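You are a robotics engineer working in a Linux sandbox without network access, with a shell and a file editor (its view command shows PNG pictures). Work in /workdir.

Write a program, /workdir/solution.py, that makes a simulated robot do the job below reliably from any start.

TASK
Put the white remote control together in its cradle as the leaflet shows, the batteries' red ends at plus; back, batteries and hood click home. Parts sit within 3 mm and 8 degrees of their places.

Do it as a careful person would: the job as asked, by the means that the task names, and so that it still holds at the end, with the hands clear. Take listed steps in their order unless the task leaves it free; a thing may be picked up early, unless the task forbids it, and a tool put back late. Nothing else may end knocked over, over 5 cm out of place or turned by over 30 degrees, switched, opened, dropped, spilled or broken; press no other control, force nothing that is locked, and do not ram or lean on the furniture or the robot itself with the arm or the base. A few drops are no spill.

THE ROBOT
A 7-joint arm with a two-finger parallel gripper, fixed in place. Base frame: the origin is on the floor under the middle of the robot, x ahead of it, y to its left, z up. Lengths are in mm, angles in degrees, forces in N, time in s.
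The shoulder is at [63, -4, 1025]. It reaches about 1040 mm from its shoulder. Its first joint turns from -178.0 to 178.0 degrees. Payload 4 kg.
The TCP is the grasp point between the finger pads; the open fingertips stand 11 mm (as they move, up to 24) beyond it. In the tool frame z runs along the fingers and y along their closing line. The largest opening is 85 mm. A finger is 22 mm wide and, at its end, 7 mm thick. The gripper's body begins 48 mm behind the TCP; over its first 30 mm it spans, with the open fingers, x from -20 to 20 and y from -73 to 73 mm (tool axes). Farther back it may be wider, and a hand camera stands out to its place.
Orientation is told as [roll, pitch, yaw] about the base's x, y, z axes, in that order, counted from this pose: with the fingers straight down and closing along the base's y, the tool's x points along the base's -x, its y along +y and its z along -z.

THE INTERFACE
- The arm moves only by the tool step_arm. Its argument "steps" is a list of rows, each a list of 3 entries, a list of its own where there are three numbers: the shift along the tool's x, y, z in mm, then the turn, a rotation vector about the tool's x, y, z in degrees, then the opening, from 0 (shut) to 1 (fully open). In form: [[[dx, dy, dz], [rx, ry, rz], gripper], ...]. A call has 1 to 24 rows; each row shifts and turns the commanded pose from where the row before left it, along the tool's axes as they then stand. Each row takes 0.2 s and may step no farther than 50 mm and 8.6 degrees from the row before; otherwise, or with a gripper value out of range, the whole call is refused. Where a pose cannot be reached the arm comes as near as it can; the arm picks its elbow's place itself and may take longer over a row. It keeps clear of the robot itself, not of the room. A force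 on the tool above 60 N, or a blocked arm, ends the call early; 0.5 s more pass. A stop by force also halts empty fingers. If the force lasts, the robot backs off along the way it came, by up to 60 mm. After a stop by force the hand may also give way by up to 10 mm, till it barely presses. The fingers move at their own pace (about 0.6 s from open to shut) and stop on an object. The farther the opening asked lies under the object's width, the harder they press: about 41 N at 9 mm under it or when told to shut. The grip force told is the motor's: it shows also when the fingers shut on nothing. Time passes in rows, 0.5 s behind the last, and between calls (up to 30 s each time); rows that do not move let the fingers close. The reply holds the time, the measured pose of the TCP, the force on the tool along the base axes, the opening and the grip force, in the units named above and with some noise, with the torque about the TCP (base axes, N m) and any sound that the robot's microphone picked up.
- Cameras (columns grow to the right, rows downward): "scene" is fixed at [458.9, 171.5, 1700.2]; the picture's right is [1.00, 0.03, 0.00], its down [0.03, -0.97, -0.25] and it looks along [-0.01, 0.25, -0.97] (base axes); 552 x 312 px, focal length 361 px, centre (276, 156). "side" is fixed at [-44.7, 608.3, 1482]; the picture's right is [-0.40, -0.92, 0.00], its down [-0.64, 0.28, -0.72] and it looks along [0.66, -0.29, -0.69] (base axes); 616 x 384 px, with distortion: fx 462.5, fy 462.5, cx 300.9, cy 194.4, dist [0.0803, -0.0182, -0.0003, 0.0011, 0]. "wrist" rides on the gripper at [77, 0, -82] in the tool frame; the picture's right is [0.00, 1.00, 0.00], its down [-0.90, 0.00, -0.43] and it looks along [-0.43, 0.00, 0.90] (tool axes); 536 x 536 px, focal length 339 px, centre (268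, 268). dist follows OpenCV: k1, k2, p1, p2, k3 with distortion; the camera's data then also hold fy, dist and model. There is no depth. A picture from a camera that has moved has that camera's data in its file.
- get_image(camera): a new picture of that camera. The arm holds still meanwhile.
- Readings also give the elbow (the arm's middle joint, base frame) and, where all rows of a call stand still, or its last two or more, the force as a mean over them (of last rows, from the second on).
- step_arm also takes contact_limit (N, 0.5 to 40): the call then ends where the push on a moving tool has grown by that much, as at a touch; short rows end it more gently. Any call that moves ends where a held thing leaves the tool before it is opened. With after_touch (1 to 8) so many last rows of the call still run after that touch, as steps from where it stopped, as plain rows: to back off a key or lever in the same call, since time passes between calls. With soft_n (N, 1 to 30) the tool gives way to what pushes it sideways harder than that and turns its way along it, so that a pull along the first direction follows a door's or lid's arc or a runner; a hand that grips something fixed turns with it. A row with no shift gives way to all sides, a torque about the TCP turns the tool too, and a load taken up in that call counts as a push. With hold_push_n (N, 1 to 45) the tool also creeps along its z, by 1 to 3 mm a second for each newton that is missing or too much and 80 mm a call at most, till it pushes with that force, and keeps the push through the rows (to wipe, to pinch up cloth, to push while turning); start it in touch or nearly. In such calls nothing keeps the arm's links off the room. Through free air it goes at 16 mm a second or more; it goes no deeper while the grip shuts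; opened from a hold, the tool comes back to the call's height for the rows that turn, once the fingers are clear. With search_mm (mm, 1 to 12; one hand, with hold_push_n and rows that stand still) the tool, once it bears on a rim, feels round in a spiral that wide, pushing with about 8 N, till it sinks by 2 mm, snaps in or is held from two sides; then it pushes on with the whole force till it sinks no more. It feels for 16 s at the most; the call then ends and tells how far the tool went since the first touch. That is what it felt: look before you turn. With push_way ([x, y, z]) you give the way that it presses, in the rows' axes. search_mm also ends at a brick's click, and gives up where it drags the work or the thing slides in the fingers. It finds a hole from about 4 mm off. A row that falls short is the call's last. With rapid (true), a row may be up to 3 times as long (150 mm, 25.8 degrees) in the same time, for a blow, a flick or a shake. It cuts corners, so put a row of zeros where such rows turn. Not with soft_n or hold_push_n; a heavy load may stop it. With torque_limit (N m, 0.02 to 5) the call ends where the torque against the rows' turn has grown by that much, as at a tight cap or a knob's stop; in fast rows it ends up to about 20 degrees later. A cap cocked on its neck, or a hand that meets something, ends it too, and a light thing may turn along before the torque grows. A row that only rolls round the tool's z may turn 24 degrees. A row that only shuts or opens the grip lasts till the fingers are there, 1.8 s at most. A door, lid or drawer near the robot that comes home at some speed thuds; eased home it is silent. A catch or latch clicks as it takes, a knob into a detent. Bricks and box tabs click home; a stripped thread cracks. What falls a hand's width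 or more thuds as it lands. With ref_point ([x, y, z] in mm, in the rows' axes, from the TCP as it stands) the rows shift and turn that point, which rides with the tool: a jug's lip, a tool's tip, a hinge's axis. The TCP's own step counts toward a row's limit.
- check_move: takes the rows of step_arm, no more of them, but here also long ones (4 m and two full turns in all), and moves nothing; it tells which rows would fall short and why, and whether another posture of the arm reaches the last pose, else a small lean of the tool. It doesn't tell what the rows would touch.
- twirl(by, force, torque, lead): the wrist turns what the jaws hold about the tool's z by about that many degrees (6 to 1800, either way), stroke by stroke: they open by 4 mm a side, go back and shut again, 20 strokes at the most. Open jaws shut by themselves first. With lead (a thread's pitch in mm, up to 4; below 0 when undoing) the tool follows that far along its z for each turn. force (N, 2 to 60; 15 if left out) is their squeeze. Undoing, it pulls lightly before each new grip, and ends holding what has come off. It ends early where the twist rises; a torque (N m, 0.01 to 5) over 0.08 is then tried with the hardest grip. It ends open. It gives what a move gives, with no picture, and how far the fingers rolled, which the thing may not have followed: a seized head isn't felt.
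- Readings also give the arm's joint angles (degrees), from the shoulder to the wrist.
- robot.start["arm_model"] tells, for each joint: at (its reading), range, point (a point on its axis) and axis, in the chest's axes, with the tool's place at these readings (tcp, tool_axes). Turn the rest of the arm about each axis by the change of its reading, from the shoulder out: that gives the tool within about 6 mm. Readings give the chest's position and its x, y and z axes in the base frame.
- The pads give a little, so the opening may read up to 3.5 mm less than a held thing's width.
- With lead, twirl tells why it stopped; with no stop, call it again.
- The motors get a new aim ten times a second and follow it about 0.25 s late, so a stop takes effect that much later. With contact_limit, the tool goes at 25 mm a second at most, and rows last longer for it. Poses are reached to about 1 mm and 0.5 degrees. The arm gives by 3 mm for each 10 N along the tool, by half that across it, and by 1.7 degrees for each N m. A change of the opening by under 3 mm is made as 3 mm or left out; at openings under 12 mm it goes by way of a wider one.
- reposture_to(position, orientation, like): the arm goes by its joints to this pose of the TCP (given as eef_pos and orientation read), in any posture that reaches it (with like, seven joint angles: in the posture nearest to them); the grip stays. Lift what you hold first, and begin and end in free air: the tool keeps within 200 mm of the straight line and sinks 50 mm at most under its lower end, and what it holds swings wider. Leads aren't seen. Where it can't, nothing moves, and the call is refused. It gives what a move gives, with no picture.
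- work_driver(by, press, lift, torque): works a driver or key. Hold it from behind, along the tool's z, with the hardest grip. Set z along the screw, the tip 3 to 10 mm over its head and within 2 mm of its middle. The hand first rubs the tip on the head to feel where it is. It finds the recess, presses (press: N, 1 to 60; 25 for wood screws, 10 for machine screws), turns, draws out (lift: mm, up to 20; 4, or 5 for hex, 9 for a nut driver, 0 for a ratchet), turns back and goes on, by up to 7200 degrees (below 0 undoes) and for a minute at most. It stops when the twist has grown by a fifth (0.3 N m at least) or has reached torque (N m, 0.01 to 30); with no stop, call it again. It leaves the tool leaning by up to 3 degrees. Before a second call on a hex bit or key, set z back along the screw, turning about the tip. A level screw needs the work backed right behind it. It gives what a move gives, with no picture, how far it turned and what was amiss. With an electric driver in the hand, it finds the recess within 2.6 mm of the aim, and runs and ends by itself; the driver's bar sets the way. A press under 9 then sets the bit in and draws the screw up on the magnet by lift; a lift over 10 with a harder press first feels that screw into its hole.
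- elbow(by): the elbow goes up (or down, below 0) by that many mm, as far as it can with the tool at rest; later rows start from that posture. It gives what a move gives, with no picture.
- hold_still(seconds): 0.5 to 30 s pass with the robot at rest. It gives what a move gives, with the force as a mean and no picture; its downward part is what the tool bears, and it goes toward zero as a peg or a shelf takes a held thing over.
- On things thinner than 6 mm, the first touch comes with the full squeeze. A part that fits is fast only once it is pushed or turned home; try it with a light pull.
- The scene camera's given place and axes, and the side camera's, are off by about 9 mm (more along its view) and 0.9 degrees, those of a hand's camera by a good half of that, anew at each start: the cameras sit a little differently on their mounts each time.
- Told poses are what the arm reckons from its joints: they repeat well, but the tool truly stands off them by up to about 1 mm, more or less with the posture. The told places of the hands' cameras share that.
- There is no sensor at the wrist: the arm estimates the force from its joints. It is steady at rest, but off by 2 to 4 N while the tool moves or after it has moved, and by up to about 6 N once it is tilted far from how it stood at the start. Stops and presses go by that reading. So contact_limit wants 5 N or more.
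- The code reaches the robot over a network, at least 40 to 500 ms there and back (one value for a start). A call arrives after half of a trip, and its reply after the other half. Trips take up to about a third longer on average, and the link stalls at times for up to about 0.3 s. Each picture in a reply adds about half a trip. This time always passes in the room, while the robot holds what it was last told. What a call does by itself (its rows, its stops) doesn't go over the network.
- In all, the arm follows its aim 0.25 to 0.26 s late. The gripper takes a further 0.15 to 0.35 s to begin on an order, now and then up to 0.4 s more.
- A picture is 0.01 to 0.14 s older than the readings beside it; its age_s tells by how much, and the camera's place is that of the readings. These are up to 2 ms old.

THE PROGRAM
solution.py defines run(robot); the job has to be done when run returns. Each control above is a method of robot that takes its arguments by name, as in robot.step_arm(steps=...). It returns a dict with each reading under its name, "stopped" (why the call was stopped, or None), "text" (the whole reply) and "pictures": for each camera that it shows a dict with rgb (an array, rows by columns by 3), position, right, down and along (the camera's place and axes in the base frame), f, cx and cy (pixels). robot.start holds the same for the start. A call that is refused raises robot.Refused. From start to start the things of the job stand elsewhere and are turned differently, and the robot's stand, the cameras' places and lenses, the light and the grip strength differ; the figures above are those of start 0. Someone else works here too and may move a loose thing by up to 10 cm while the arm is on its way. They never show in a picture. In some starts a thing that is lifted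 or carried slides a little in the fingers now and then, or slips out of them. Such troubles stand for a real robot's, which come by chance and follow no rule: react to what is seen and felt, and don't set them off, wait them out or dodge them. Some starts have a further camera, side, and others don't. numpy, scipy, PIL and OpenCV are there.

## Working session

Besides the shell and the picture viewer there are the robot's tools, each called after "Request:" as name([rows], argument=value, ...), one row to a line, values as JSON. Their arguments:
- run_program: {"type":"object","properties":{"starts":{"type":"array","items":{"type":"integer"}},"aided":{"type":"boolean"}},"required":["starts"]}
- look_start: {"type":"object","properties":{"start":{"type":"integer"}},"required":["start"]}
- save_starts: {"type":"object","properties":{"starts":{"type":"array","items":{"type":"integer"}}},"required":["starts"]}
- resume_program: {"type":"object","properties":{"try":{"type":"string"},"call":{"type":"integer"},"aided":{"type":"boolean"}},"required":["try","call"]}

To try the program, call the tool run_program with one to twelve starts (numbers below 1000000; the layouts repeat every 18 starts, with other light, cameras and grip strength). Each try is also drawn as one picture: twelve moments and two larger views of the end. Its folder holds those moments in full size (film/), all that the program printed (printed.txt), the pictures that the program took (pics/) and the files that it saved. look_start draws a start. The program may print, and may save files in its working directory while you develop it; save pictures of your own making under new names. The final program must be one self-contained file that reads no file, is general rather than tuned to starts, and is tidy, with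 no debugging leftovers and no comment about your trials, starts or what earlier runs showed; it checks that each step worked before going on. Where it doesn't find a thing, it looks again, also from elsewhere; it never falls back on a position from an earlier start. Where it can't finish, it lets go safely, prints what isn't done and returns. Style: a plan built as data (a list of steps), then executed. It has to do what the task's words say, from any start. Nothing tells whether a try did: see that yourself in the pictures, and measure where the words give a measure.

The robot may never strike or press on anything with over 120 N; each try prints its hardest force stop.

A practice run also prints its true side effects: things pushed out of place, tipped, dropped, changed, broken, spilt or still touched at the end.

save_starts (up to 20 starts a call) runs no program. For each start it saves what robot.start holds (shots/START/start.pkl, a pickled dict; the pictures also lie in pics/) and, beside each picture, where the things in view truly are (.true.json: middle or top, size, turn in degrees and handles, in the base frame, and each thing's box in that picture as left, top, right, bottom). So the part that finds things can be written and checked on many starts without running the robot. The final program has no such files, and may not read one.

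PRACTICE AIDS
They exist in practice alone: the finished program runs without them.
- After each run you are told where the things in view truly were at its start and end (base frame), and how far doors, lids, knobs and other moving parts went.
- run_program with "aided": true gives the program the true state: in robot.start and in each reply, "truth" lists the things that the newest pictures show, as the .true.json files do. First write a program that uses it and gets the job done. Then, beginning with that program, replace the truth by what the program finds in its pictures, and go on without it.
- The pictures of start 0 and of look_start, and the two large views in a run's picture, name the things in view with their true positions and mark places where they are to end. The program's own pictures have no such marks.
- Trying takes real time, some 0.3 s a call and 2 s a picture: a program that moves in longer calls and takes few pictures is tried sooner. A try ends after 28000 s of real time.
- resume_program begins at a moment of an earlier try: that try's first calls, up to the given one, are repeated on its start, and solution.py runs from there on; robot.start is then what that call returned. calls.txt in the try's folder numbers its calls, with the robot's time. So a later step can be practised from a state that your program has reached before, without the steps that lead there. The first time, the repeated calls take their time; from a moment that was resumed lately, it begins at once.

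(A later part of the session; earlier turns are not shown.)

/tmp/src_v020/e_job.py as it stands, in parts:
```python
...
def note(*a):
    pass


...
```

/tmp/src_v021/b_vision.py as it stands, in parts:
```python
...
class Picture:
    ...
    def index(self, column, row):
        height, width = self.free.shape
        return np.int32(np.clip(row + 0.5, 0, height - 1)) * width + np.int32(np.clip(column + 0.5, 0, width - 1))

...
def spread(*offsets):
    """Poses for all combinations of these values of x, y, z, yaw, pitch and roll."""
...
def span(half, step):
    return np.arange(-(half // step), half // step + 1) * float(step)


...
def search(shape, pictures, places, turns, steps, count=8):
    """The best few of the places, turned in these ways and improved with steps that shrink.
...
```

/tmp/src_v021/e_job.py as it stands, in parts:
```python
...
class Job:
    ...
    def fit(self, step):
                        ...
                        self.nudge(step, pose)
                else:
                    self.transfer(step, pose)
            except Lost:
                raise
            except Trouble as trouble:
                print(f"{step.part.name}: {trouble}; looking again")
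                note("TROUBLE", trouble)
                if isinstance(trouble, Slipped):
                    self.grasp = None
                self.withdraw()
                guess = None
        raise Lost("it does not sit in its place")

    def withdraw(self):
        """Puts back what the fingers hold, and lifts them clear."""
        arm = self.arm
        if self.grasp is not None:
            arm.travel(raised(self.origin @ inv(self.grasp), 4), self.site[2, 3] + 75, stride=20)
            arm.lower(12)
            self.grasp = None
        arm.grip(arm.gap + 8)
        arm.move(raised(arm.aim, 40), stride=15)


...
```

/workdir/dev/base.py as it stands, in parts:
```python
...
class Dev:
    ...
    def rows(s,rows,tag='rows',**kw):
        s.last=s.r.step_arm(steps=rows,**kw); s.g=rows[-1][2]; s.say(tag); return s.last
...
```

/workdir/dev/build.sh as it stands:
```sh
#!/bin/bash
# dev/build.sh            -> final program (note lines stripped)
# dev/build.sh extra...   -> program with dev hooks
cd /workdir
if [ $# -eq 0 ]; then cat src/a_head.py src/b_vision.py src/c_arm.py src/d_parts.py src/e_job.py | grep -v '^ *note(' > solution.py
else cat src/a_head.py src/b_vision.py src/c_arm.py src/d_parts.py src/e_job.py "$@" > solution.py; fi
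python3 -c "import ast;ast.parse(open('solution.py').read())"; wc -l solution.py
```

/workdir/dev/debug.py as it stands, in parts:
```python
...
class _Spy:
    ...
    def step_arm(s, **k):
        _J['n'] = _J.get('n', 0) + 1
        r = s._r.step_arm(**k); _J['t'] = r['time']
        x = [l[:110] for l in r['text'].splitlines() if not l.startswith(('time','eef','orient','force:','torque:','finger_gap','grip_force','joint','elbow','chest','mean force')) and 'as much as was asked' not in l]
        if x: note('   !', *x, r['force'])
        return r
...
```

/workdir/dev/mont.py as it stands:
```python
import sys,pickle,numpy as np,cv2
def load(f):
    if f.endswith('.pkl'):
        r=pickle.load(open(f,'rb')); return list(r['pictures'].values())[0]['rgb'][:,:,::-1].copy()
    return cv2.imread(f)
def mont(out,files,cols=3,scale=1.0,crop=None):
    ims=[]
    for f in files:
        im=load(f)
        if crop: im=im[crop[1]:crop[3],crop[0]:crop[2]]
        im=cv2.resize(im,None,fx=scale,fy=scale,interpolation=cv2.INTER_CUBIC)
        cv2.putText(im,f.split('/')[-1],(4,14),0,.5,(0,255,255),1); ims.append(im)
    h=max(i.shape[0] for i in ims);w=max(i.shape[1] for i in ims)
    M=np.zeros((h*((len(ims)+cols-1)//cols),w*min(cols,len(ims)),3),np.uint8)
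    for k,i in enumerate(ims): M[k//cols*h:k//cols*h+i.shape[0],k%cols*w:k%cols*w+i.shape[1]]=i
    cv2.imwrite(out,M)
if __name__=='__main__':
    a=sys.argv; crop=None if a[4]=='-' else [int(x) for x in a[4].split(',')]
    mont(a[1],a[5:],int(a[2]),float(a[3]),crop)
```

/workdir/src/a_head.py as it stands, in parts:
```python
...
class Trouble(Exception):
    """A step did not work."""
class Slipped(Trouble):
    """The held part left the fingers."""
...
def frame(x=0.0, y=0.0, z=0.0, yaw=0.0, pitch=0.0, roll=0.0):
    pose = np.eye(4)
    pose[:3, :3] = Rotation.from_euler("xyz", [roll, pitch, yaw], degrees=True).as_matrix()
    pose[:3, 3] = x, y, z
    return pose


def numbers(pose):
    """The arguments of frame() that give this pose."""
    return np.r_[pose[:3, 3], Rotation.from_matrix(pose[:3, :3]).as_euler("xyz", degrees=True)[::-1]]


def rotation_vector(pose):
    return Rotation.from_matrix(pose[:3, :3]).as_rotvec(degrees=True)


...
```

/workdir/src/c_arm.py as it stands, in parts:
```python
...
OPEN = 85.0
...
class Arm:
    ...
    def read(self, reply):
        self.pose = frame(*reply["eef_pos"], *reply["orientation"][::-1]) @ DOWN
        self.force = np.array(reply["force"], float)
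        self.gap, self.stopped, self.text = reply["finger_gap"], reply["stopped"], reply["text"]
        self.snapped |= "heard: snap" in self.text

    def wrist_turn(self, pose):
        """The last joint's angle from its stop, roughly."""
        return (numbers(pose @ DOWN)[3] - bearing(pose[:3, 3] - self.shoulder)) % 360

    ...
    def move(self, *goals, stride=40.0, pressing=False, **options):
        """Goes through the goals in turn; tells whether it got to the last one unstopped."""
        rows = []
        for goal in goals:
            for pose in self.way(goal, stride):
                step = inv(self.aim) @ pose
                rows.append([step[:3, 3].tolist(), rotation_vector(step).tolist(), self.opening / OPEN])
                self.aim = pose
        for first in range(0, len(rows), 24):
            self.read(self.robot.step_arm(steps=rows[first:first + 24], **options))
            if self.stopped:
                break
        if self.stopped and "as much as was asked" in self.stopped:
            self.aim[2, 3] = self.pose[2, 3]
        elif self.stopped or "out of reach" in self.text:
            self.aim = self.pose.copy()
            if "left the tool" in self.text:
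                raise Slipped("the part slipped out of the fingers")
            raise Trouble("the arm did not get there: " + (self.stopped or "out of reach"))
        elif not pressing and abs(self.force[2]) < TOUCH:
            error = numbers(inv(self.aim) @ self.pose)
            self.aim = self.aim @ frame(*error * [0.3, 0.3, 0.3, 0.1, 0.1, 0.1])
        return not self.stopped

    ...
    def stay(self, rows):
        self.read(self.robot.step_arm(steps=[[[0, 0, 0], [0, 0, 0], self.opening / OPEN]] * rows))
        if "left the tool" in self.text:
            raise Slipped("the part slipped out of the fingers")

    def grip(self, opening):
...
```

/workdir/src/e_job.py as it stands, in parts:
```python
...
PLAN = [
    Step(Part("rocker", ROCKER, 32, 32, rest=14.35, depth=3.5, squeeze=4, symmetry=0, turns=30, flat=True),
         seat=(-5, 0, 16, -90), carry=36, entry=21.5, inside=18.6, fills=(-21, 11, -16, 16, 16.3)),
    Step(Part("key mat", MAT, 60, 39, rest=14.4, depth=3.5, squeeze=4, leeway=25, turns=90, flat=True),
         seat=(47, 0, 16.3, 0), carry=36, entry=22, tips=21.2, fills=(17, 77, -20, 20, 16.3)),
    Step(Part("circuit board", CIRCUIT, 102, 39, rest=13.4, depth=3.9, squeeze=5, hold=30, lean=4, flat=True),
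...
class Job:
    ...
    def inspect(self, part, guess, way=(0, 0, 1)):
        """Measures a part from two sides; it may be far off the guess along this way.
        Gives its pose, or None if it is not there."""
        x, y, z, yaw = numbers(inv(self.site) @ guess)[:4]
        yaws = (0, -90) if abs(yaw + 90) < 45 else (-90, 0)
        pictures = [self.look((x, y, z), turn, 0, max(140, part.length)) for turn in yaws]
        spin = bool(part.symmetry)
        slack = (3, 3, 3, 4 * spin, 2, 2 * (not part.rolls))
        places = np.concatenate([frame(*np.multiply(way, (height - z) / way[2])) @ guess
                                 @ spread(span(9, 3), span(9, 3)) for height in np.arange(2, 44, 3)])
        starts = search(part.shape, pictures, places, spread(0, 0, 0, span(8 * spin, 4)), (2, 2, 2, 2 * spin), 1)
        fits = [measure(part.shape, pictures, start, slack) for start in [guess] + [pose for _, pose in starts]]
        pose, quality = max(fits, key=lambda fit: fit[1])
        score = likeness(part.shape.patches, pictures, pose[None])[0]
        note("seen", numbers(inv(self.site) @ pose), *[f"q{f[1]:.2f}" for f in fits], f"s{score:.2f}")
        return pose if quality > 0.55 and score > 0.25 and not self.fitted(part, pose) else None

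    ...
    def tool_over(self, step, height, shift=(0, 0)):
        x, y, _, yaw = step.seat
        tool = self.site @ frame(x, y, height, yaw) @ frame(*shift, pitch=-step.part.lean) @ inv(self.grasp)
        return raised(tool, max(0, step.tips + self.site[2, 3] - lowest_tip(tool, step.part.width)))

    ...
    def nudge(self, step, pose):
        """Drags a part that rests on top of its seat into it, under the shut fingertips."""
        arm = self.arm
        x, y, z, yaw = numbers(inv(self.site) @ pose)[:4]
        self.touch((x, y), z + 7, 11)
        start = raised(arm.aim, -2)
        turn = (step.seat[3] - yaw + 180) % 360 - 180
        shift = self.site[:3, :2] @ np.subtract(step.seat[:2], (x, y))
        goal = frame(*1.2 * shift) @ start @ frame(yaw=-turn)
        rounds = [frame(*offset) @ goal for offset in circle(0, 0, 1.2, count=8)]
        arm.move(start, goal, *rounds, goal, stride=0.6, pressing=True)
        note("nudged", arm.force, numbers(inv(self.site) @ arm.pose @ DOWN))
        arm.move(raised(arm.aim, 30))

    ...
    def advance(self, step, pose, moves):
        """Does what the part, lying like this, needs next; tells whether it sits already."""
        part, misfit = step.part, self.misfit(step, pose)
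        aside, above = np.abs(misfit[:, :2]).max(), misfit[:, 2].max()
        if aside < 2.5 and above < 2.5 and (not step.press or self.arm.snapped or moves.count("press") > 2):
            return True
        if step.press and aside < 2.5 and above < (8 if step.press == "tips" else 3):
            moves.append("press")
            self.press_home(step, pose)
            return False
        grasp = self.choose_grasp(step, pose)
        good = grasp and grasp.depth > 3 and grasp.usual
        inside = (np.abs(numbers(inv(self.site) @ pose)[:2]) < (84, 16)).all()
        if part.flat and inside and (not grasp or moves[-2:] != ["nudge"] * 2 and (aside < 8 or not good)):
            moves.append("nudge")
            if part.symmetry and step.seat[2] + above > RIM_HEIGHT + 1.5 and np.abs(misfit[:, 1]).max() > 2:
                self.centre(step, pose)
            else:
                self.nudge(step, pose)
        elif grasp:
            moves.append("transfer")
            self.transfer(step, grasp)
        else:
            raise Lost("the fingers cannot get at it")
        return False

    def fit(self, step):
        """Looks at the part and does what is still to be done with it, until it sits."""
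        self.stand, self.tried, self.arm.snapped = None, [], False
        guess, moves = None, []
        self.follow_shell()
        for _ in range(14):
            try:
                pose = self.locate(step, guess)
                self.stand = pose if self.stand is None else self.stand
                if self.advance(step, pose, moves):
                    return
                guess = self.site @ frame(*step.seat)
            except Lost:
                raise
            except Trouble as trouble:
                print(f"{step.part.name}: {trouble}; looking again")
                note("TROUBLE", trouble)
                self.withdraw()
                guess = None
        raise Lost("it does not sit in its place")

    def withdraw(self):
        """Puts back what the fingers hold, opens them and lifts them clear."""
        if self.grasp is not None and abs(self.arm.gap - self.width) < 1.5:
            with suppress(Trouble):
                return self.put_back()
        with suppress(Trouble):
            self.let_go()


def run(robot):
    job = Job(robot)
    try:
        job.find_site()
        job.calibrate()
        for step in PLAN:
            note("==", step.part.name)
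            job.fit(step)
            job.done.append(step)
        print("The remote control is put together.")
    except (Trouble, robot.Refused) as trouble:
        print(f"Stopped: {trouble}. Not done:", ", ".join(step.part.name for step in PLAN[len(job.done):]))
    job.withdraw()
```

```bash
cd /workdir && python3 - <<'E'
s=open('src/c_arm.py').read()
def rep(a,b,cnt=1):
    global s
    assert s.count(a)>=1,a
    s=s.replace(a,b,cnt)
rep('''    def wrist_turn(self''','''    def send(self, rows, **options):
        try:
            self.read(self.robot.step_arm(steps=rows, **options))
        except self.robot.Refused as refusal:
            self.aim = self.pose.copy()
            raise Trouble(f"a move was refused ({refusal})") from refusal
        if "left the tool" in self.text:
            self.aim = self.pose.copy()
            raise Slipped("the part slipped out of the fingers")

    def wrist_turn(self''')
rep('''            self.read(self.robot.step_arm(steps=rows[first:first + 24], **options))''','''            self.send(rows[first:first + 24], **options)''')
rep('''            if "left the tool" in self.text:
                raise Slipped("the part slipped out of the fingers")
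            raise Trouble("the arm''','''            raise Trouble("the arm''')
rep('''        self.read(self.robot.step_arm(steps=[[[0, 0, 0], [0, 0, 0], self.opening / OPEN]] * rows))
        if "left the tool" in self.text:
            raise Slipped("the part slipped out of the fingers")
''','''        self.send([[[0, 0, 0], [0, 0, 0], self.opening / OPEN]] * rows)
''')
open('src/c_arm.py','w').write(s)
s=open('src/e_job.py').read()
rep('''                self.withdraw()
                guess = None''','''                if isinstance(trouble, Slipped):
                    self.grasp = None
                self.withdraw()
                guess = None''')
rep('''        if self.grasp is not None and abs(self.arm.gap - self.width) < 1.5:''','''        if self.grasp is not None:''')
rep('except (Trouble, robot.Refused) as trouble','except Trouble as trouble')
rep('''goal = frame(*1.2 * shift) @ start''','''goal = frame(*shift * (1 + 0.8 / max(norm(shift), 4))) @ start''')
rep('''inside = (np.abs(numbers(inv(self.site) @ pose)[:2]) < (84, 16)).all()''','''x, y, _, yaw = numbers(inv(self.site) @ pose)[:4]
        inside = abs(x) < 84 and abs(y) < 16 and abs(yaw - step.seat[3]) < 25''')
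rep('''starts = search(part.shape, pictures, places, spread(0, 0, 0, span(8 * spin, 4)), (2, 2, 2, 2 * spin), 1)''',
'''starts = search(part.shape, pictures, places, spread(0, 0, 0, span(8 * spin, 4), span(12, 12)),
                        (2, 2, 2, 2 * spin, 4, 5 * (not part.rolls)), 1)''')
open('src/e_job.py','w').write(s)
E
cat > dev/drop.py <<'E'

# ---- development: let each part fall once on its way, to practise the recovery
_insert, _fit = Job.insert, Job.fit
_D = dict(seen=set())
def _insert2(self, step):
    k = [i for i, s in enumerate(PLAN) if s is step][0]
    rng = np.random.default_rng(int(abs(self.mounts[0][0, 3] + self.robot.start['eef_pos'][0]) * 10) * 8 + k + SEED)
    if k in _D['seen'] or k not in DROPS: return _insert(self, step)
    _D['seen'].add(k); arm = self.arm
    way = arm.way(self.tool_over(step, step.carry), 20); at = int(rng.integers(0, len(way))); rows = []
    for i, pose in enumerate(way[:at + 3]):
        st = inv(arm.aim) @ pose; arm.aim = pose
        if i >= at: arm.opening = self.width + 3.5
        rows.append([st[:3, 3].tolist(), rotation_vector(st).tolist(), arm.opening / OPEN])
    note("DROP", at, len(way)); arm.send(rows); arm.stay(3)
    raise Slipped("forced")
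def _fit2(self, step):
    try: _fit(self, step)
    except Lost as e: note("LOST", e); print("LOST", step.part.name, e); self.withdraw()
Job.insert, Job.fit = _insert2, _fit2
E
echo "DROPS, SEED = range(8), 0" > /tmp/cfg.py; dev/build.sh dev/debug.py dev/drop.py /tmp/cfg.py
cat > dev/story.sh <<'E'
#!/bin/bash
# one line per part: what happened
cd /workdir/runs
for d in "$@"; do echo "--- $d"; awk '
function nums(s,n,  a,i,o){gsub(/^[^[]*\[[^[]*\[ */,"",s); gsub(/\].*/,"",s); split(s,a," "); o=""; for(i=1;i<=n;i++) o=o sprintf("%s%.0f",i>1?",":"",a[i]); return o}
/== /{printf "\n%s:",$3} /DROP/{printf " DROP"} / seen /{split($1,c,/[\[|]/); printf " s%s(%s)%s",c[2],nums($0,6),($0~/q(0.[6-9]|1)/)?"":"?"} / take /{printf " T%s",($NF=="True")?"":"u"} /nudged/{printf " N"} / touch /{printf " P"}
/TROUBLE/&&!/forced/{printf " !%s",($0~/met some/)?"met":($0~/not close/)?"close":($0~/slipped/)?"slip":($0~/seat/)?"seat":substr($0,index($0,"TROUBLE")+8,30)} /LOST/{printf " LOST %s",substr($0,index($0,"LOST")+5,24)} END{print ""}' $d/log.txt | sed 1d; done
E
chmod +x dev/story.sh; dev/story.sh 021_start1009
```

```text
1129 solution.py
--- 021_start1009
rocker: s45(-210,-105,14,-90,0,-0) !slip s71(-23,-8,22,-90,-4,-1) s110(-5,1,16,-90,1,-1)
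key: s125(-125,-105,15,-0,-0,0) s152(47,0,17,-0,-0,0)
circuit: s167(-185,5,14,-0,-0,0) s218(26,-0,18,0,0,0)
window: s230(140,4,19,-90,1,-1) s256(82,0,26,-90,1,-2)
back: s268(125,-100,21,0,0,0) !slip s296(11,-7,35,3,0,-3) s346(0,0,31,-0,0,0)
battery: s358(205,30,11,0,-0,0) s382(-57,-7,30,-0,0,0) P s394(-57,-7,24,1,-1,0)
battery: s408(205,-21,11,-0,-1,-0) s442(-57,7,29,-0,-0,0) P s461(-57,7,24,0,-0,-0)
hood: s476(-30,-105,15,-0,0,0) s513(-60,0,32,-0,1,-0)
```

Request:
run_program(starts=[1003,1004,1005,1006,1007,1010], aided=true)

```text
start 1003: the program ran to its end; ended at 1467 s after 972 calls; force stops 0; side effects: none; picture: runs/022_start1003/film.png
truly, at the start (base frame, mm): round blue rocker middle [191.0, 672.0, 785.0], turned -45.0 degrees; black key mat middle [251.0, 612.0, 785.0], turned -45.0 degrees; green circuit board middle [286.0, 732.0, 789.0], turned -45.0 degrees; red window middle [516.0, 502.0, 788.0], turned -45.0 degrees; back shell middle [431.0, 438.0, 787.0], turned -45.0 degrees; yellow battery middle [544.0, 438.0, 785.0], turned -45.0 degrees; yellow battery middle [580.0, 474.0, 785.0], turned -45.0 degrees; white battery hood middle [318.0, 544.0, 784.0], turned -45.0 degrees; thick cradle board middle [382.0, 566.0, 766.0], turned -45.0 degrees; front shell middle [414.0, 598.0, 791.0], turned -45.0 degrees
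truly, at the end (base frame, mm): round blue rocker middle [410.0, 601.0, 787.0], turned -97.0 degrees; black key mat middle [447.0, 564.0, 787.0], turned -45.0 degrees; green circuit board middle [433.0, 579.0, 794.0], turned -45.0 degrees; red window middle [492.0, 525.0, 780.0], turned -45.0 degrees; back shell middle [414.0, 597.0, 798.0], turned -45.0 degrees; yellow battery middle [498.0, 496.0, 779.0], turned -47.0 degrees; yellow battery middle [369.0, 633.0, 798.0], turned -44.0 degrees; white battery hood middle [360.0, 601.0, 794.0], turned -42.0 degrees; front shell middle [414.0, 597.0, 791.0], turned -45.0 degrees; thick cradle board middle [382.0, 566.0, 766.0], turned -45.0 degrees; remote leaflet middle [575.0, 750.0, 873.0], turned -49.0 degrees; frosted bottle middle [691.0, 887.0, 821.0], turned -135.0 degrees
truly, parts that move: wipe pack lid turns from 0 (shut) to 150 (open) degrees: -0 at the start, -0 to -0 on the way, -0 at the end
rocker: forced; looking again
rocker: the fingers did not close on it; looking again
key mat: forced; looking again
circuit board: forced; looking again
window: forced; looking again
LOST window the fingers cannot get at it
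back: forced; looking again
battery: forced; looking again
battery: forced; looking again
battery: the fingers met something on their way down; looking again
battery: the fingers met something on their way down; looking again
battery: the fingers met something on their way down; looking again
battery: the fingers met something on their way down; looking again
battery: the fingers met something on their way down; looking again
battery: the fingers met something on their way down; looking again
battery: the fingers met something on their way down; looking again
battery: the fingers met something on their way down; looking again
battery: the fingers met something on their way down; looking again
battery: the fingers met something on their way down; looking again
battery: the fingers met something on their way down; looking again
battery: the fingers met something on their way down; looking again
battery: the fingers met something on their way down; looking again
LOST battery it does not sit in its place
hood: forced; looking again
LOST hood it was not found
The remote control is put together.

start 1004: the program ran to its end; ended at 1009 s after 884 calls; force stops 0; side effects: none; picture: runs/022_start1004/film.png
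truly, at the start (base frame, mm): round blue rocker middle [297.0, 566.0, 785.0], turned -45.0 degrees; black key mat middle [357.0, 506.0, 785.0], turned -45.0 degrees; green circuit board middle [392.0, 626.0, 789.0], turned -45.0 degrees; red window middle [622.0, 396.0, 788.0], turned -45.0 degrees; back shell middle [537.0, 332.0, 787.0], turned -45.0 degrees; yellow battery middle [650.0, 332.0, 785.0], turned -45.0 degrees; yellow battery middle [686.0, 368.0, 785.0], turned -45.0 degrees; white battery hood middle [424.0, 438.0, 784.0], turned -45.0 degrees
truly, at the end (base frame, mm): round blue rocker middle [517.0, 496.0, 787.0], turned -32.0 degrees; black key mat middle [553.0, 459.0, 787.0], turned -46.0 degrees; green circuit board middle [538.0, 474.0, 794.0], turned -44.0 degrees; red window middle [604.0, 415.0, 775.0], turned -13.0 degrees; back shell middle [520.0, 492.0, 798.0], turned -45.0 degrees; yellow battery middle [475.0, 528.0, 798.0], turned -44.0 degrees; yellow battery middle [484.0, 537.0, 798.0], turned -45.0 degrees; white battery hood middle [477.0, 535.0, 801.0], turned -45.0 degrees; front shell middle [520.0, 492.0, 791.0], turned -45.0 degrees; thick cradle board middle [489.0, 460.0, 766.0], turned -45.0 degrees; remote leaflet middle [687.0, 639.0, 873.0], turned -44.0 degrees; blue bottle cap middle [797.0, 781.0, 898.0], turned -135.0 degrees; frosted bottle middle [797.0, 781.0, 821.0], turned -135.0 degrees
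truly, parts that move: wipe pack lid turns from 0 (shut) to 150 (open) degrees: -0 at the start, -0 to -0 on the way, -0 at the end
rocker: forced; looking again
key mat: forced; looking again
circuit board: forced; looking again
window: forced; looking again
LOST window it was not found
back: forced; looking again
back: it does not go into its seat; looking again
battery: forced; looking again
battery: forced; looking again
hood: forced; looking again
The remote control is put together.

start 1005: the program ran to its end; ended at 1035 s after 798 calls; force stops 1, the hardest at 60 N; side effects: none; picture: runs/022_start1005/film.png
truly, at the start (base frame, mm): round blue rocker middle [155.0, 566.0, 785.0], turned -45.0 degrees; black key mat middle [216.0, 506.0, 785.0], turned -45.0 degrees; green circuit board middle [251.0, 626.0, 789.0], turned -45.0 degrees; red window middle [481.0, 396.0, 788.0], turned -45.0 degrees; back shell middle [396.0, 332.0, 787.0], turned -45.0 degrees; yellow battery middle [509.0, 332.0, 785.0], turned -45.0 degrees; yellow battery middle [544.0, 368.0, 785.0], turned -45.0 degrees; white battery hood middle [283.0, 438.0, 784.0], turned -45.0 degrees; thick cradle board middle [346.0, 460.0, 766.0], turned -45.0 degrees
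truly, at the end (base frame, mm): round blue rocker middle [374.0, 495.0, 787.0], turned -44.0 degrees; black key mat middle [411.0, 459.0, 787.0], turned -45.0 degrees; green circuit board middle [396.0, 474.0, 794.0], turned -45.0 degrees; red window middle [445.0, 428.0, 794.0], turned 136.0 degrees; back shell middle [378.0, 492.0, 798.0], turned -45.0 degrees; yellow battery middle [342.0, 537.0, 798.0], turned -45.0 degrees; yellow battery middle [332.0, 527.0, 798.0], turned -44.0 degrees; white battery hood middle [335.0, 534.0, 801.0], turned -45.0 degrees; front shell middle [378.0, 492.0, 791.0], turned -45.0 degrees; thick cradle board middle [346.0, 460.0, 766.0], turned -45.0 degrees; remote leaflet middle [519.0, 646.0, 873.0], turned -46.0 degrees; blue bottle cap middle [655.0, 781.0, 898.0], turned -135.0 degrees
truly, parts that move: wipe pack lid turns from 0 (shut) to 150 (open) degrees: -0 at the start, -0 to -0 on the way, -0 at the end
rocker: forced; looking again
key mat: forced; looking again
circuit board: forced; looking again
window: forced; looking again
window: the fingers did not close on it; looking again
window: the fingers did not close on it; looking again
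LOST window the fingers cannot get at it
back: forced; looking again
battery: forced; looking again
battery: forced; looking again
hood: forced; looking again
The remote control is put together.

start 1006: the program ran to its end; ended at 1294 s after 1027 calls; force stops 1, the hardest at 60 N; side effects: none; picture: runs/022_start1006/film.png
truly, at the start (base frame, mm): round blue rocker middle [262.0, 601.0, 785.0], turned -45.0 degrees; black key mat middle [322.0, 541.0, 785.0], turned -45.0 degrees; green circuit board middle [357.0, 661.0, 789.0], turned -45.0 degrees; red window middle [587.0, 431.0, 788.0], turned -45.0 degrees; back shell middle [502.0, 368.0, 787.0], turned -45.0 degrees; yellow battery middle [615.0, 368.0, 785.0], turned -45.0 degrees; yellow battery middle [650.0, 403.0, 785.0], turned -45.0 degrees; white battery hood middle [389.0, 474.0, 784.0], turned -45.0 degrees; thick cradle board middle [452.0, 495.0, 766.0], turned -45.0 degrees; front shell middle [484.0, 527.0, 791.0], turned -45.0 degrees
truly, at the end (base frame, mm): round blue rocker middle [480.0, 531.0, 787.0], turned -30.0 degrees; black key mat middle [517.0, 494.0, 787.0], turned -45.0 degrees; green circuit board middle [502.0, 510.0, 794.0], turned -45.0 degrees; red window middle [596.0, 410.0, 775.0], turned -1.0 degrees; back shell middle [484.0, 527.0, 798.0], turned -45.0 degrees; yellow battery middle [438.0, 563.0, 798.0], turned -45.0 degrees; yellow battery middle [448.0, 572.0, 798.0], turned -44.0 degrees; white battery hood middle [441.0, 570.0, 801.0], turned -45.0 degrees; front shell middle [484.0, 527.0, 791.0], turned -45.0 degrees; thick cradle board middle [452.0, 495.0, 766.0], turned -45.0 degrees; remote leaflet middle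 [624.0, 693.0, 873.0], turned -47.0 degrees; blue bottle cap middle [761.0, 817.0, 898.0], turned -135.0 degrees
truly, parts that move: wipe pack lid turns from 0 (shut) to 150 (open) degrees: -0 at the start, -0 to -0 on the way, -0 at the end
rocker: forced; looking again
rocker: the fingers met something on their way down; looking again
rocker: the part slipped out of the fingers; looking again
key mat: forced; looking again
key mat: the fingers did not close on it; looking again
key mat: the fingers did not close on it; looking again
circuit board: forced; looking again
circuit board: the part slipped out of the fingers; looking again
circuit board: the part slipped out of the fingers; looking again
window: the part slipped out of the fingers; looking again
window: the fingers did not close on it; looking again
window: the fingers did not close on it; looking again
window: the fingers did not close on it; looking again
window: the fingers did not close on it; looking again
LOST window the fingers cannot get at it
back: forced; looking again
back: the fingers did not close on it; looking again
battery: forced; looking again
battery: forced; looking again
hood: forced; looking again
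The remote control is put together.

start 1007: the program ran to its end; ended at 1375 s after 1154 calls; force stops 0; side effects: none; picture: runs/022_start1007/film.png
truly, at the start (base frame, mm): round blue rocker middle [120.0, 530.0, 785.0], turned -45.0 degrees; black key mat middle [180.0, 470.0, 785.0], turned -45.0 degrees; green circuit board middle [216.0, 590.0, 789.0], turned -45.0 degrees; red window middle [445.0, 361.0, 788.0], turned -45.0 degrees; back shell middle [361.0, 297.0, 787.0], turned -45.0 degrees; yellow battery middle [474.0, 297.0, 785.0], turned -45.0 degrees; yellow battery middle [509.0, 332.0, 785.0], turned -45.0 degrees; white battery hood middle [247.0, 403.0, 784.0], turned -45.0 degrees; front shell middle [343.0, 456.0, 791.0], turned -45.0 degrees; thick cradle board middle [311.0, 424.0, 766.0], turned -45.0 degrees; remote leaflet middle [496.0, 611.0, 873.0], turned -48.0 degrees
truly, at the end (base frame, mm): round blue rocker middle [338.0, 459.0, 787.0], turned -43.0 degrees; black key mat middle [375.0, 423.0, 787.0], turned -44.0 degrees; green circuit board middle [360.0, 438.0, 794.0], turned -44.0 degrees; red window middle [413.0, 393.0, 794.0], turned -42.0 degrees; back shell middle [342.0, 456.0, 798.0], turned -45.0 degrees; yellow battery middle [297.0, 492.0, 798.0], turned -45.0 degrees; yellow battery middle [493.0, 461.0, 745.0], turned -45.0 degrees; white battery hood middle [300.0, 498.0, 801.0], turned -45.0 degrees; front shell middle [342.0, 456.0, 791.0], turned -45.0 degrees; thick cradle board middle [310.0, 424.0, 766.0], turned -45.0 degrees; remote leaflet middle [496.0, 611.0, 873.0], turned -48.0 degrees; blue bottle cap middle [620.0, 746.0, 898.0], turned -135.0 degrees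; frosted bottle middle [620.0, 746.0, 821.0], turned -135.0 degrees
truly, parts that move: wipe pack lid turns from 0 (shut) to 150 (open) degrees: -0 at the start, -0 to -0 on the way, -0 at the end
rocker: forced; looking again
rocker: the fingers did not close on it; looking again
rocker: it does not go into its seat; looking again
key mat: forced; looking again
circuit board: forced; looking again
window: forced; looking again
window: the fingers did not close on it; looking again
window: the fingers did not close on it; looking again
LOST window it was not found
back: forced; looking again
back: the fingers met something on their way down; looking again
battery: forced; looking again
battery: the fingers did not close on it; looking again
battery: the fingers did not close on it; looking again
battery: the part slipped out of the fingers; looking again
LOST battery it was not found
hood: forced; looking again
The remote control is put together.

start 1010: the program ran to its end; ended at 2420 s after 2072 calls; force stops 0; side effects: none; picture: runs/022_start1010/film.png
truly, at the start (base frame, mm): round blue rocker middle [226.0, 424.0, 785.0], turned -45.0 degrees; black key mat middle [286.0, 364.0, 785.0], turned -45.0 degrees; green circuit board middle [322.0, 484.0, 789.0], turned -45.0 degrees; red window middle [551.0, 255.0, 788.0], turned -45.0 degrees; back shell middle [467.0, 191.0, 787.0], turned -45.0 degrees; yellow battery middle [580.0, 191.0, 785.0], turned -45.0 degrees; yellow battery middle [615.0, 226.0, 785.0], turned -45.0 degrees; white battery hood middle [353.0, 297.0, 784.0], turned -45.0 degrees; front shell middle [449.0, 350.0, 791.0], turned -45.0 degrees; thick cradle board middle [417.0, 318.0, 766.0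], turned -45.0 degrees; remote leaflet middle [617.0, 496.0, 873.0], turned -46.0 degrees
truly, at the end (base frame, mm): round blue rocker middle [446.0, 354.0, 787.0], turned -86.0 degrees; black key mat middle [482.0, 316.0, 787.0], turned -45.0 degrees; green circuit board middle [466.0, 332.0, 794.0], turned -46.0 degrees; red window middle [497.0, 290.0, 797.0], turned -136.0 degrees; back shell middle [449.0, 350.0, 798.0], turned -45.0 degrees; yellow battery middle [535.0, 239.0, 779.0], turned -45.0 degrees; yellow battery middle [615.0, 226.0, 785.0], turned -45.0 degrees; white battery hood middle [406.0, 393.0, 801.0], turned -45.0 degrees; front shell middle [449.0, 350.0, 791.0], turned -45.0 degrees; thick cradle board middle [417.0, 318.0, 766.0], turned -45.0 degrees; remote leaflet middle [617.0, 496.0, 873.0], turned -46.0 degrees; blue bottle cap middle [726.0, 640.0, 898.0], turned -135.0 degrees; frosted bottle middle [726.0, 640.0, 821.0], turned -135.0 degrees; steel cup middle [776.0, 568.0, 766.0], turned -134.0 degrees
truly, parts that move: wipe pack lid turns from 0 (shut) to 150 (open) degrees: -0 at the start, -0 to -0 on the way, -0 at the end
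wn; looking again
battery: the fingers met something on their way down; looking again
battery: the fingers met something on their way down; looking again
battery: the fingers met something on their way down; looking again
battery: the fingers met something on their way down; looking again
battery: the fingers met something on their way down; looking again
battery: the fingers met something on their way down; looking again
battery: the fingers met something on their way down; looking again
battery: the fingers met something on their way down; looking again
battery: the fingers met something on their way down; looking again
battery: the fingers met something on their way down; looking again
battery: the fingers met something on their way down; looking again
battery: the fingers met something on their way down; looking again
LOST battery it does not sit in its place
battery: the fingers met something on their way down; looking again
battery: the fingers met something on their way down; looking again
battery: the fingers met something on their way down; looking again
battery: the fingers met something on their way down; looking again
battery: the fingers met something on their way down; looking again
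battery: the fingers met something on their way down; looking again
battery: the fingers met something on their way down; looking again
battery: the fingers met something on their way down; looking again
battery: the fingers met something on their way down; looking again
battery: the fingers met something on their way down; looking again
battery: the fingers met something on their way down; looking again
battery: the fingers met something on their way down; looking again
battery: the fingers met something on their way down; looking again
battery: the fingers met something on their way down; looking again
LOST battery it does not sit in its place
hood: forced; looking again
hood: the fingers met something on their way down; looking again
hood: the fingers met something on their way down; looking again
hood: the fingers did not close on it; looking again
hood: the fingers did not close on it; looking again
hood: the fingers met something on their way down; looking again
hood: the fingers met something on their way down; looking again
hood: it does not go into its seat; looking again
hood: it does not go into its seat; looking again
hood: it does not go into its seat; looking again
hood: it does not go into its seat; looking again
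The remote control is put together.
```

```bash
cd /workdir && dev/story.sh 022_start1003 022_start1004 022_start1005 022_start1006 022_start1007 022_start1010 | cut -c1-330; grep -h -B4 -A2 "force" runs/022_start100[56]/log.txt | grep -v forced | grep -B3 -A2 '   !.*stopped' | cut -c1-170 | head -30
```

```text
--- 022_start1003
rocker: s48(-210,-105,14,-90,1,-0) T DROP s79(-156,-72,11,-90,-25,4) T !close s103(-154,-69,7,-90,1,0) T s153(-5,1,16,-90,1,-0)
key: s168(-125,-103,14,3,-0,0) T DROP s194(39,-6,24,9,1,-11) s208(39,-2,23,9,0,-11) s223(39,-2,23,9,-0,-11) Tu s247(54,0,17,2,-5,-11)? s259(-125,-103,14,4,-0,-0) T s299(47,-0,16,-0,-0,-0)
circuit: s314(-185,5,14,0,0,-0) T DROP s338(-7,1,22,-0,-7,0) T s389(26,0,18,-0,-0,-0)
window: s401(140,5,20,-90,-0,-1) T DROP s424(107,2,12,-90,0,-1) LOST the fingers cannot get a
back: s438(125,-100,20,0,0,0) T DROP s460(115,-89,19,-0,3,-9) T s507(-0,0,32,-0,0,0)
battery: s522(205,30,11,0,-0,0) T DROP s557(13,3,36,0,0,0) T s594(-57,-7,30,1,-2,0) P s617(-56,-8,23,2,-3,0)
battery: s629(204,-21,11,-0,-1,0) T DROP s658(132,-13,5,-2,-0,0) T !met s676(131,-13,5,-2,-0,0) T !met s695(131,-13,5,-2,-0,0) T !met s713(131,-13,5,-2,-0,0) T !met s731(131,-13,5,-2,-0,0) T !met s749(132,-13,5,-2,-0,0) T !met s767(131,-13,4,-2,-0,0) Tu !met s786(132,-13,5,-2,-0,-0) T !met s804(131,-13,5,-2,-0,0) T !met s823(131
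hood: s898(-30,-105,14,-0,0,0) T DROP s924(60,0,31,-180,1,-0)? s933(-43,-33,19,4,-7,23)? s940(-44,-33,19,95,-29,-3)? s949(56,-0,36,-178,9,-11)? s958(-40,-36,19,-4,-2,15)? s968(-48,-34,7,95,-14,-3)? LOST it was not found
--- 022_start1004
rocker: s46(-210,-105,14,-90,-0,-0) T DROP s75(-7,-4,19,-90,-21,-10) N s89(-5,-2,18,-90,-7,-1) N s105(-5,-3,19,-90,-7,-1) T s198(-6,0,17,-90,1,-1)
key: s213(-125,-105,14,-0,-0,-0) T DROP s236(48,-0,16,0,-0,0)
circuit: s251(-185,5,14,-0,0,-0) T DROP s276(24,-0,23,-0,6,-0) N s295(26,0,18,-0,0,-1)
window: s307(140,4,20,-90,2,-1) T DROP s333(113,5,19,-86,7,-0)? s339(113,4,8,-95,-15,15)? s345(113,3,13,-73,0,4)? s354(110,1,30,-87,3,-0)? s360(109,7,23,-90,-9,18)? s366(216,24,16,-137,1,-0)? LOST it was not found
back: s380(125,-101,20,-0,0,0) T DROP s403(45,-43,20,5,1,19) T !seat s541(125,-102,21,-0,0,0) T s588(0,0,32,-0,0,0)
battery: s600(205,-21,11,-0,-0,-0) T DROP s627(78,-15,37,0,0,0) T s652(-57,-7,30,1,-1,0) P s666(-57,-7,24,2,-1,0)
battery: s681(206,29,11,-0,-1,0) T DROP s708(3,14,37,-0,-0,-0) T s745(-57,7,30,-0,-0,0) P s764(-57,7,24,-0,-1,1)
hood: s779(-30,-104,15,-0,-0,0) T DROP s809(-40,-23,32,5,13,-11)? s815(-54,-33,25,108,2,0)? s821(60,-0,31,-180,2,-1)? s833(-148,-43,9,-41,-0,0) T s882(-60,1,32,-0,0,-0)
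--- 022_start1005
rocker: s49(-210,-105,15,-90,-0,1) T DROP s81(-105,-55,7,-90,2,0) T s135(-5,0,17,-90,1,-1)
key: s150(-125,-105,15,0,0,-0) T DROP s179(-25,-44,6,-0,-0,0) Tu s204(54,1,16,0,-19,-3)? s216(-125,-106,14,-0,-0,0) T s248(47,0,16,-0,0,0)
circuit: s263(-185,4,14,0,0,0) T DROP s293(-18,-0,21,0,-6,0) T s338(26,0,18,-0,0,-1)
window: s350(140,5,19,-90,0,-0) T DROP s374(92,0,24,-96,-18,1)? T !close s403(97,-0,22,-89,2,-2) T !close s432(96,2,22,-90,0,-0) LOST the fingers cannot get a
back: s446(125,-100,20,-0,0,0) T DROP s470(65,-53,15,3,1,13)? Tu s507(-1,0,24,-0,1,2) s516(124,-99,20,-1,0,0) T s556(-0,0,31,-0,0,0)
battery: s571(206,29,11,0,-1,0) T DROP s600(74,18,37,9,-0,-0) T s630(-57,-7,30,0,-2,0) P s647(-57,-8,24,1,-1,0)
battery: s662(206,-21,10,-0,-1,0) T DROP s693(44,-4,37,-1,-0,0) T s721(-57,7,29,-0,-0,0) P s733(-57,7,24,-0,-0,0)
hood: s748(-30,-105,15,-0,-0,0) T DROP s777(-60,1,34,0,1,1) P s796(-60,0,33,0,1,0)
--- 022_start1006
rocker: s45(-210,-106,15,-90,-0,-1) T DROP s70(-181,-86,6,-90,0,-0) T !met s90(-161,-49,7,-90,2,-0) T !slip s127(-5,0,17,-90,1,-1)
key: s142(-126,-107,15,-0,0,-0) T DROP s168(-95,-89,12,-4,12,-1) T !close s218(-95,-91,12,-5,12,-1) T !close s271(-95,-94,12,-4,12,-1) T s307(47,-0,16,-0,0,0)
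circuit: s319(-185,5,14,-0,0,-0) T DROP s341(-63,1,21,-1,4,-0) s359(26,-1,18,-1,1,1)? s368(-63,1,21,-1,4,-0) N s389(26,0,18,-0,2,0)? s398(-41,1,21,-0,3,-0) Tu !slip s422(-104,-13,18,-1,-18,1) T !slip s448(-104,-13,18,-3,-18,1) T s483(26,0,18,0,0,-0)
window: s495(139,5,20,-91,-9,2) T !slip s517(136,6,16,-91,1,8)? T !close s541(136,7,18,-95,-21,10) T !close s560(135,6,19,-89,4,1) T !close s583(136,7,15,-90,-5,7) T !close s629(165,-2,2,-72,-1,-5) LOST the fingers cannot get a
back: s643(125,-100,20,-0,0,-0) T DROP s664(8,-7,39,-1,2,5) T !close s684(8,-2,33,-2,-0,-0) T s725(-0,0,31,-0,0,-0)
battery: s737(205,-20,11,0,-1,0) T DROP s765(72,-11,37,0,0,0) T s793(-57,-7,30,0,-1,-0) P s811(-57,-7,25,1,-0,0)
battery: s826(205,29,11,-0,-0,-0) T DROP s854(-47,8,32,5,-21,-0) T s882(-57,6,29,2,-5,-0) P s904(-58,6,24,1,-1,0)
hood: s919(-30,-104,15,-0,0,-0) T DROP s944(-43,-57,9,-0,0,0) Tu s972(-57,-0,25,-0,-0,7)? s984(-30,-104,15,-0,-0,-0) T s1025(-60,0,32,-0,1,-0)
--- 022_start1007
rocker: s45(-209,-105,14,-90,1,-0) T DROP s69(-132,-66,6,-90,-1,4) T !close s90(-134,-66,7,-90,0,-0) T !seat s266(-209,-104,15,-90,0,-0) T s298(-6,0,17,-90,1,-0)
key: s313(-124,-105,14,-0,0,-0) T DROP s337(-78,-77,14,4,-18,-1) T s375(47,0,17,0,0,-0)
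circuit: s387(-184,5,14,0,0,0) T DROP s414(-78,2,23,-0,0,-0) s429(25,0,18,-0,0,-0)? s438(-78,2,22,0,7,-0) N s459(26,1,16,-1,-0,-0)? s468(-71,2,22,-0,6,-0) Tu s502(26,0,18,0,0,0)? s514(-184,5,14,-0,-0,0) T s546(27,0,18,-0,0,-1)
window: s558(140,6,20,-91,-11,3) T DROP s580(83,5,36,-95,5,9)? T !close s599(84,5,24,-96,-6,9)? T !close s628(88,5,23,-98,1,-1)? s634(91,4,25,-115,1,0)? s640(91,5,26,-70,1,1)? s649(89,5,23,-103,1,-1)? s655(90,4,30,-74,0,-0)? s663(218,-15,15,-53,15,2)? LOST it was not found
back: s677(125,-100,21,0,0,-0) T DROP s699(83,-63,17,2,1,-11) T !met s713(83,-63,17,2,1,-12) T s757(0,0,31,-0,0,0)
battery: s772(206,30,11,0,-1,0) T DROP s801(182,31,9,-18,-10,0) T !close s831(206,-21,11,-0,-1,0) T s859(-57,-7,30,-0,0,0) P s876(-57,-8,24,0,-1,-0)
battery: s891(182,30,9,-18,-10,-0) T !close s923(181,29,10,-18,-11,0) T DROP !slip s959(86,108,-8,179,-8,1)? s969(97,108,-10,-2,-14,-0)? s976(88,104,15,2,27,4)? s988(86,109,-10,179,-8,1)? s998(99,108,-8,-2,2,-0)? s1008(86,109,-11,179,-7,1)? LOST it was not found
hood: s1025(-28,-109,12,-1,-0,8) T DROP s1058(56,-0,32,-180,1,-4)? s1067(-58,-17,35,-0,-1,19) T s1152(-60,1,32,-0,1,0)
--- 022_start1010
rocker: s48(-210,-105,14,-90,1,-0) T DROP s79(-37,-10,23,-90,-17,0) T s122(-5,1,16,-90,1,-0)
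key: s137(-125,-105,15,0,-0,-0) T DROP s161(-68,-67,14,0,-9,-17) T !met s181(-68,-67,14,0,-8,-19) T s222(47,0,17,-1,0,-0)
circuit: s237(-185,5,14,0,-0,-0) T DROP s263(-103,2,18,0,-19,0) T s298(27,0,18,0,-0,-0)
window: s310(140,4,20,-90,1,-1) T DROP s338(81,0,24,-80,1,1)? s344(77,-0,27,-76,11,4)? s350(79,-1,25,-112,-1,-0)? s359(81,0,23,-80,1,1)? s365(78,-0,28,-110,1,-0)? s371(77,2,37,-78,7,10)? LOST it was not found
back: s385(124,-100,20,0,0,-0) T DROP s413(-0,0,33,0,0,0) P s438(-0,0,32,0,0,0)
battery: s450(205,-21,11,-0,-0,-0) T DROP s474(140,-17,5,-0,-1,0) T !met s492(139,-17,5,-0,-0,0) T !met s508(140,-18,5,-0,-0,-0) T !met s523(139,-17,6,-0,0,0) T !met s541(140,-18,5,-0,-0,0) T !met s556(140,-18,6,-0,-1,0) T !met s574(139,-17,5,-0,-0,0) T !met s592(140,-18,5,-0,-0,0) T !met s609(140,-18,4,-0,-0,-0) T !met s627(140
battery: s694(139,-18,5,-0,-1,-0) T !met s712(139,-18,5,-0,-0,0) T !met s730(139,-18,5,-0,-0,-0) T !met s747(139,-18,5,-0,-0,0) T !met s765(139,-18,5,-0,-0,0) T !met s780(139,-18,5,-0,-0,-0) T !met s798(139,-18,5,-0,-0,-0) T !met s817(139,-18,5,-0,-1,-0) Tu !met s836(139,-18,5,-0,-0,0) T !met s854(139,-18,5,-0,-1,0) T !met s872(
hood: s943(-30,-105,15,-0,0,0) T DROP s973(-41,-60,12,0,-0,-7) T !met s991(-41,-60,12,0,-0,-7) T !met s1008(-41,-59,12,0,-0,-7) T !close s1042(-41,-59,12,0,-0,-7) T !close s1075(-41,-59,12,0,-0,-7) T !met s1093(-41,-59,11,0,-0,-8) T !met s1112(-41,-59,12,0,-0,-7) Tu s1142(-56,7,16,-1,3,18)? s1153(-30,-105,14,-0,-0,-0) T !seat s1
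[397|507] cand 0.51@[ 96.   0.  24. -91.] 0.50@[217. -17.  20. -61.] 0.48@[ 91.  -1.  26. -65.]
[403|516] seen [ 96.99  -0.2   21.95 -89.21   1.85  -1.69] q0.96 q0.39 s0.49
[403|516] take [-5.07 -0.06 -1.6  -0.   -2.    0.  ] 19.39 1.77 True
[421|538]    ! stops so far: 1, the hardest at 60 N stopped in row 1: the force on the tool passed its limit at 60 N (the readings are from after the stop); the c [-0.4, 
[421|538] grip [-1.2  -1.03  0.58  0.02  0.05 -0.31] 0.00
[421|538] TROUBLE the fingers did not close on it
--
[601|772] grip [-0.36  1.63  1.52 -0.17  0.43  0.29] 2.80
[617|790] grip [-0.7   2.13  1.6  -0.29  0.61 -0.12] 2.40
[617|790] TROUBLE the fingers did not close on it
[619|792]    ! stops so far: 1, the hardest at 60 N stopped in row 3: the force on the tool passed its limit at 60 N (the readings are from after the stop); the c [-1.6, 
[620|794]    ! stops so far: 1, the hardest at 60 N [-1.0, -0.8, 0.0]
[621|797]    ! stops so far: 1, the hardest at 60 N [-1.3, -0.9, -0.9]
```

```bash
cd /workdir && grep -E "T white" runs/022_start1003/log.txt | tail -1;  grep -E "T white" runs/022_start1004/log.txt | tail -6; grep -E "T red" runs/022_start100[3-7]/log.txt runs/022_start1010/log.txt | awk -F: '{a[$1]=$0} END{for(k in a) print a[k]}' | cut -c1-150; python3 dev/mont.py /tmp/a.png 4 1.4 118,70,418,370 runs/022_start1003/p933.pkl runs/022_start1004/p809.pkl runs/022_start1003/p424.pkl runs/022_start1004/p333.pkl runs/022_start1005/p374.pkl runs/022_start1007/p580.pkl runs/022_start1010/p338.pkl runs/022_start1007/p959.pkl
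```

```text
[918|1384]       T white battery hood [-40.8 -35.7  19.1] yaw 2.80 tilt 45 [-0.9 39.1]
[805|921]       T white battery hood [-133.1  -37.5    4.2] yaw -23.30 tilt 1 [-0.8  8.2]
[809|926]       T white battery hood [-148.   -42.3    3.2] yaw -41.30 tilt 0 [-0.8  7.2]
[850|975]       T white battery hood [-147.3  -43.    42.2] yaw -41.30 tilt 0 [38.2 46.2]
[853|977]       T white battery hood [-60.1  -0.4  42.2] yaw -0.30 tilt 0 [38.2 47.2]
[861|984]       T white battery hood [-60.1  -0.4  33.2] yaw -0.30 tilt 1 [28.2 37.2]
[879|1002]       T white battery hood [-60.8   0.3  26.2] yaw -0.30 tilt 0 [22.2 31.2]
runs/022_start1003/log.txt:[418|617]       T red window [106.4   2.2   5.1] yaw 0.00 tilt 0 [-0.9 11.1]
runs/022_start1010/log.txt:[2018|2359]       T red window [ 77.4 -10.   22.6] yaw -91.30 tilt 90 [19.6 25.6]
runs/022_start1007/log.txt:[754|916]       T red window [94.3  6.2 20.2] yaw 3.10 tilt 90 [19.2 22.2]
runs/022_start1006/log.txt:[910|1154]       T red window [161.   -3.7   0.9] yaw 41.90 tilt 90 [-0.1  2.9]
runs/022_start1005/log.txt:[426|544]       T red window [92.4  1.7 19.4] yaw 194.00 tilt 90 [18.4 21.4]
runs/022_start1004/log.txt:[327|384]       T red window [114.    4.    0.2] yaw 13.80 tilt 90 [-0.8  2.2]
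```

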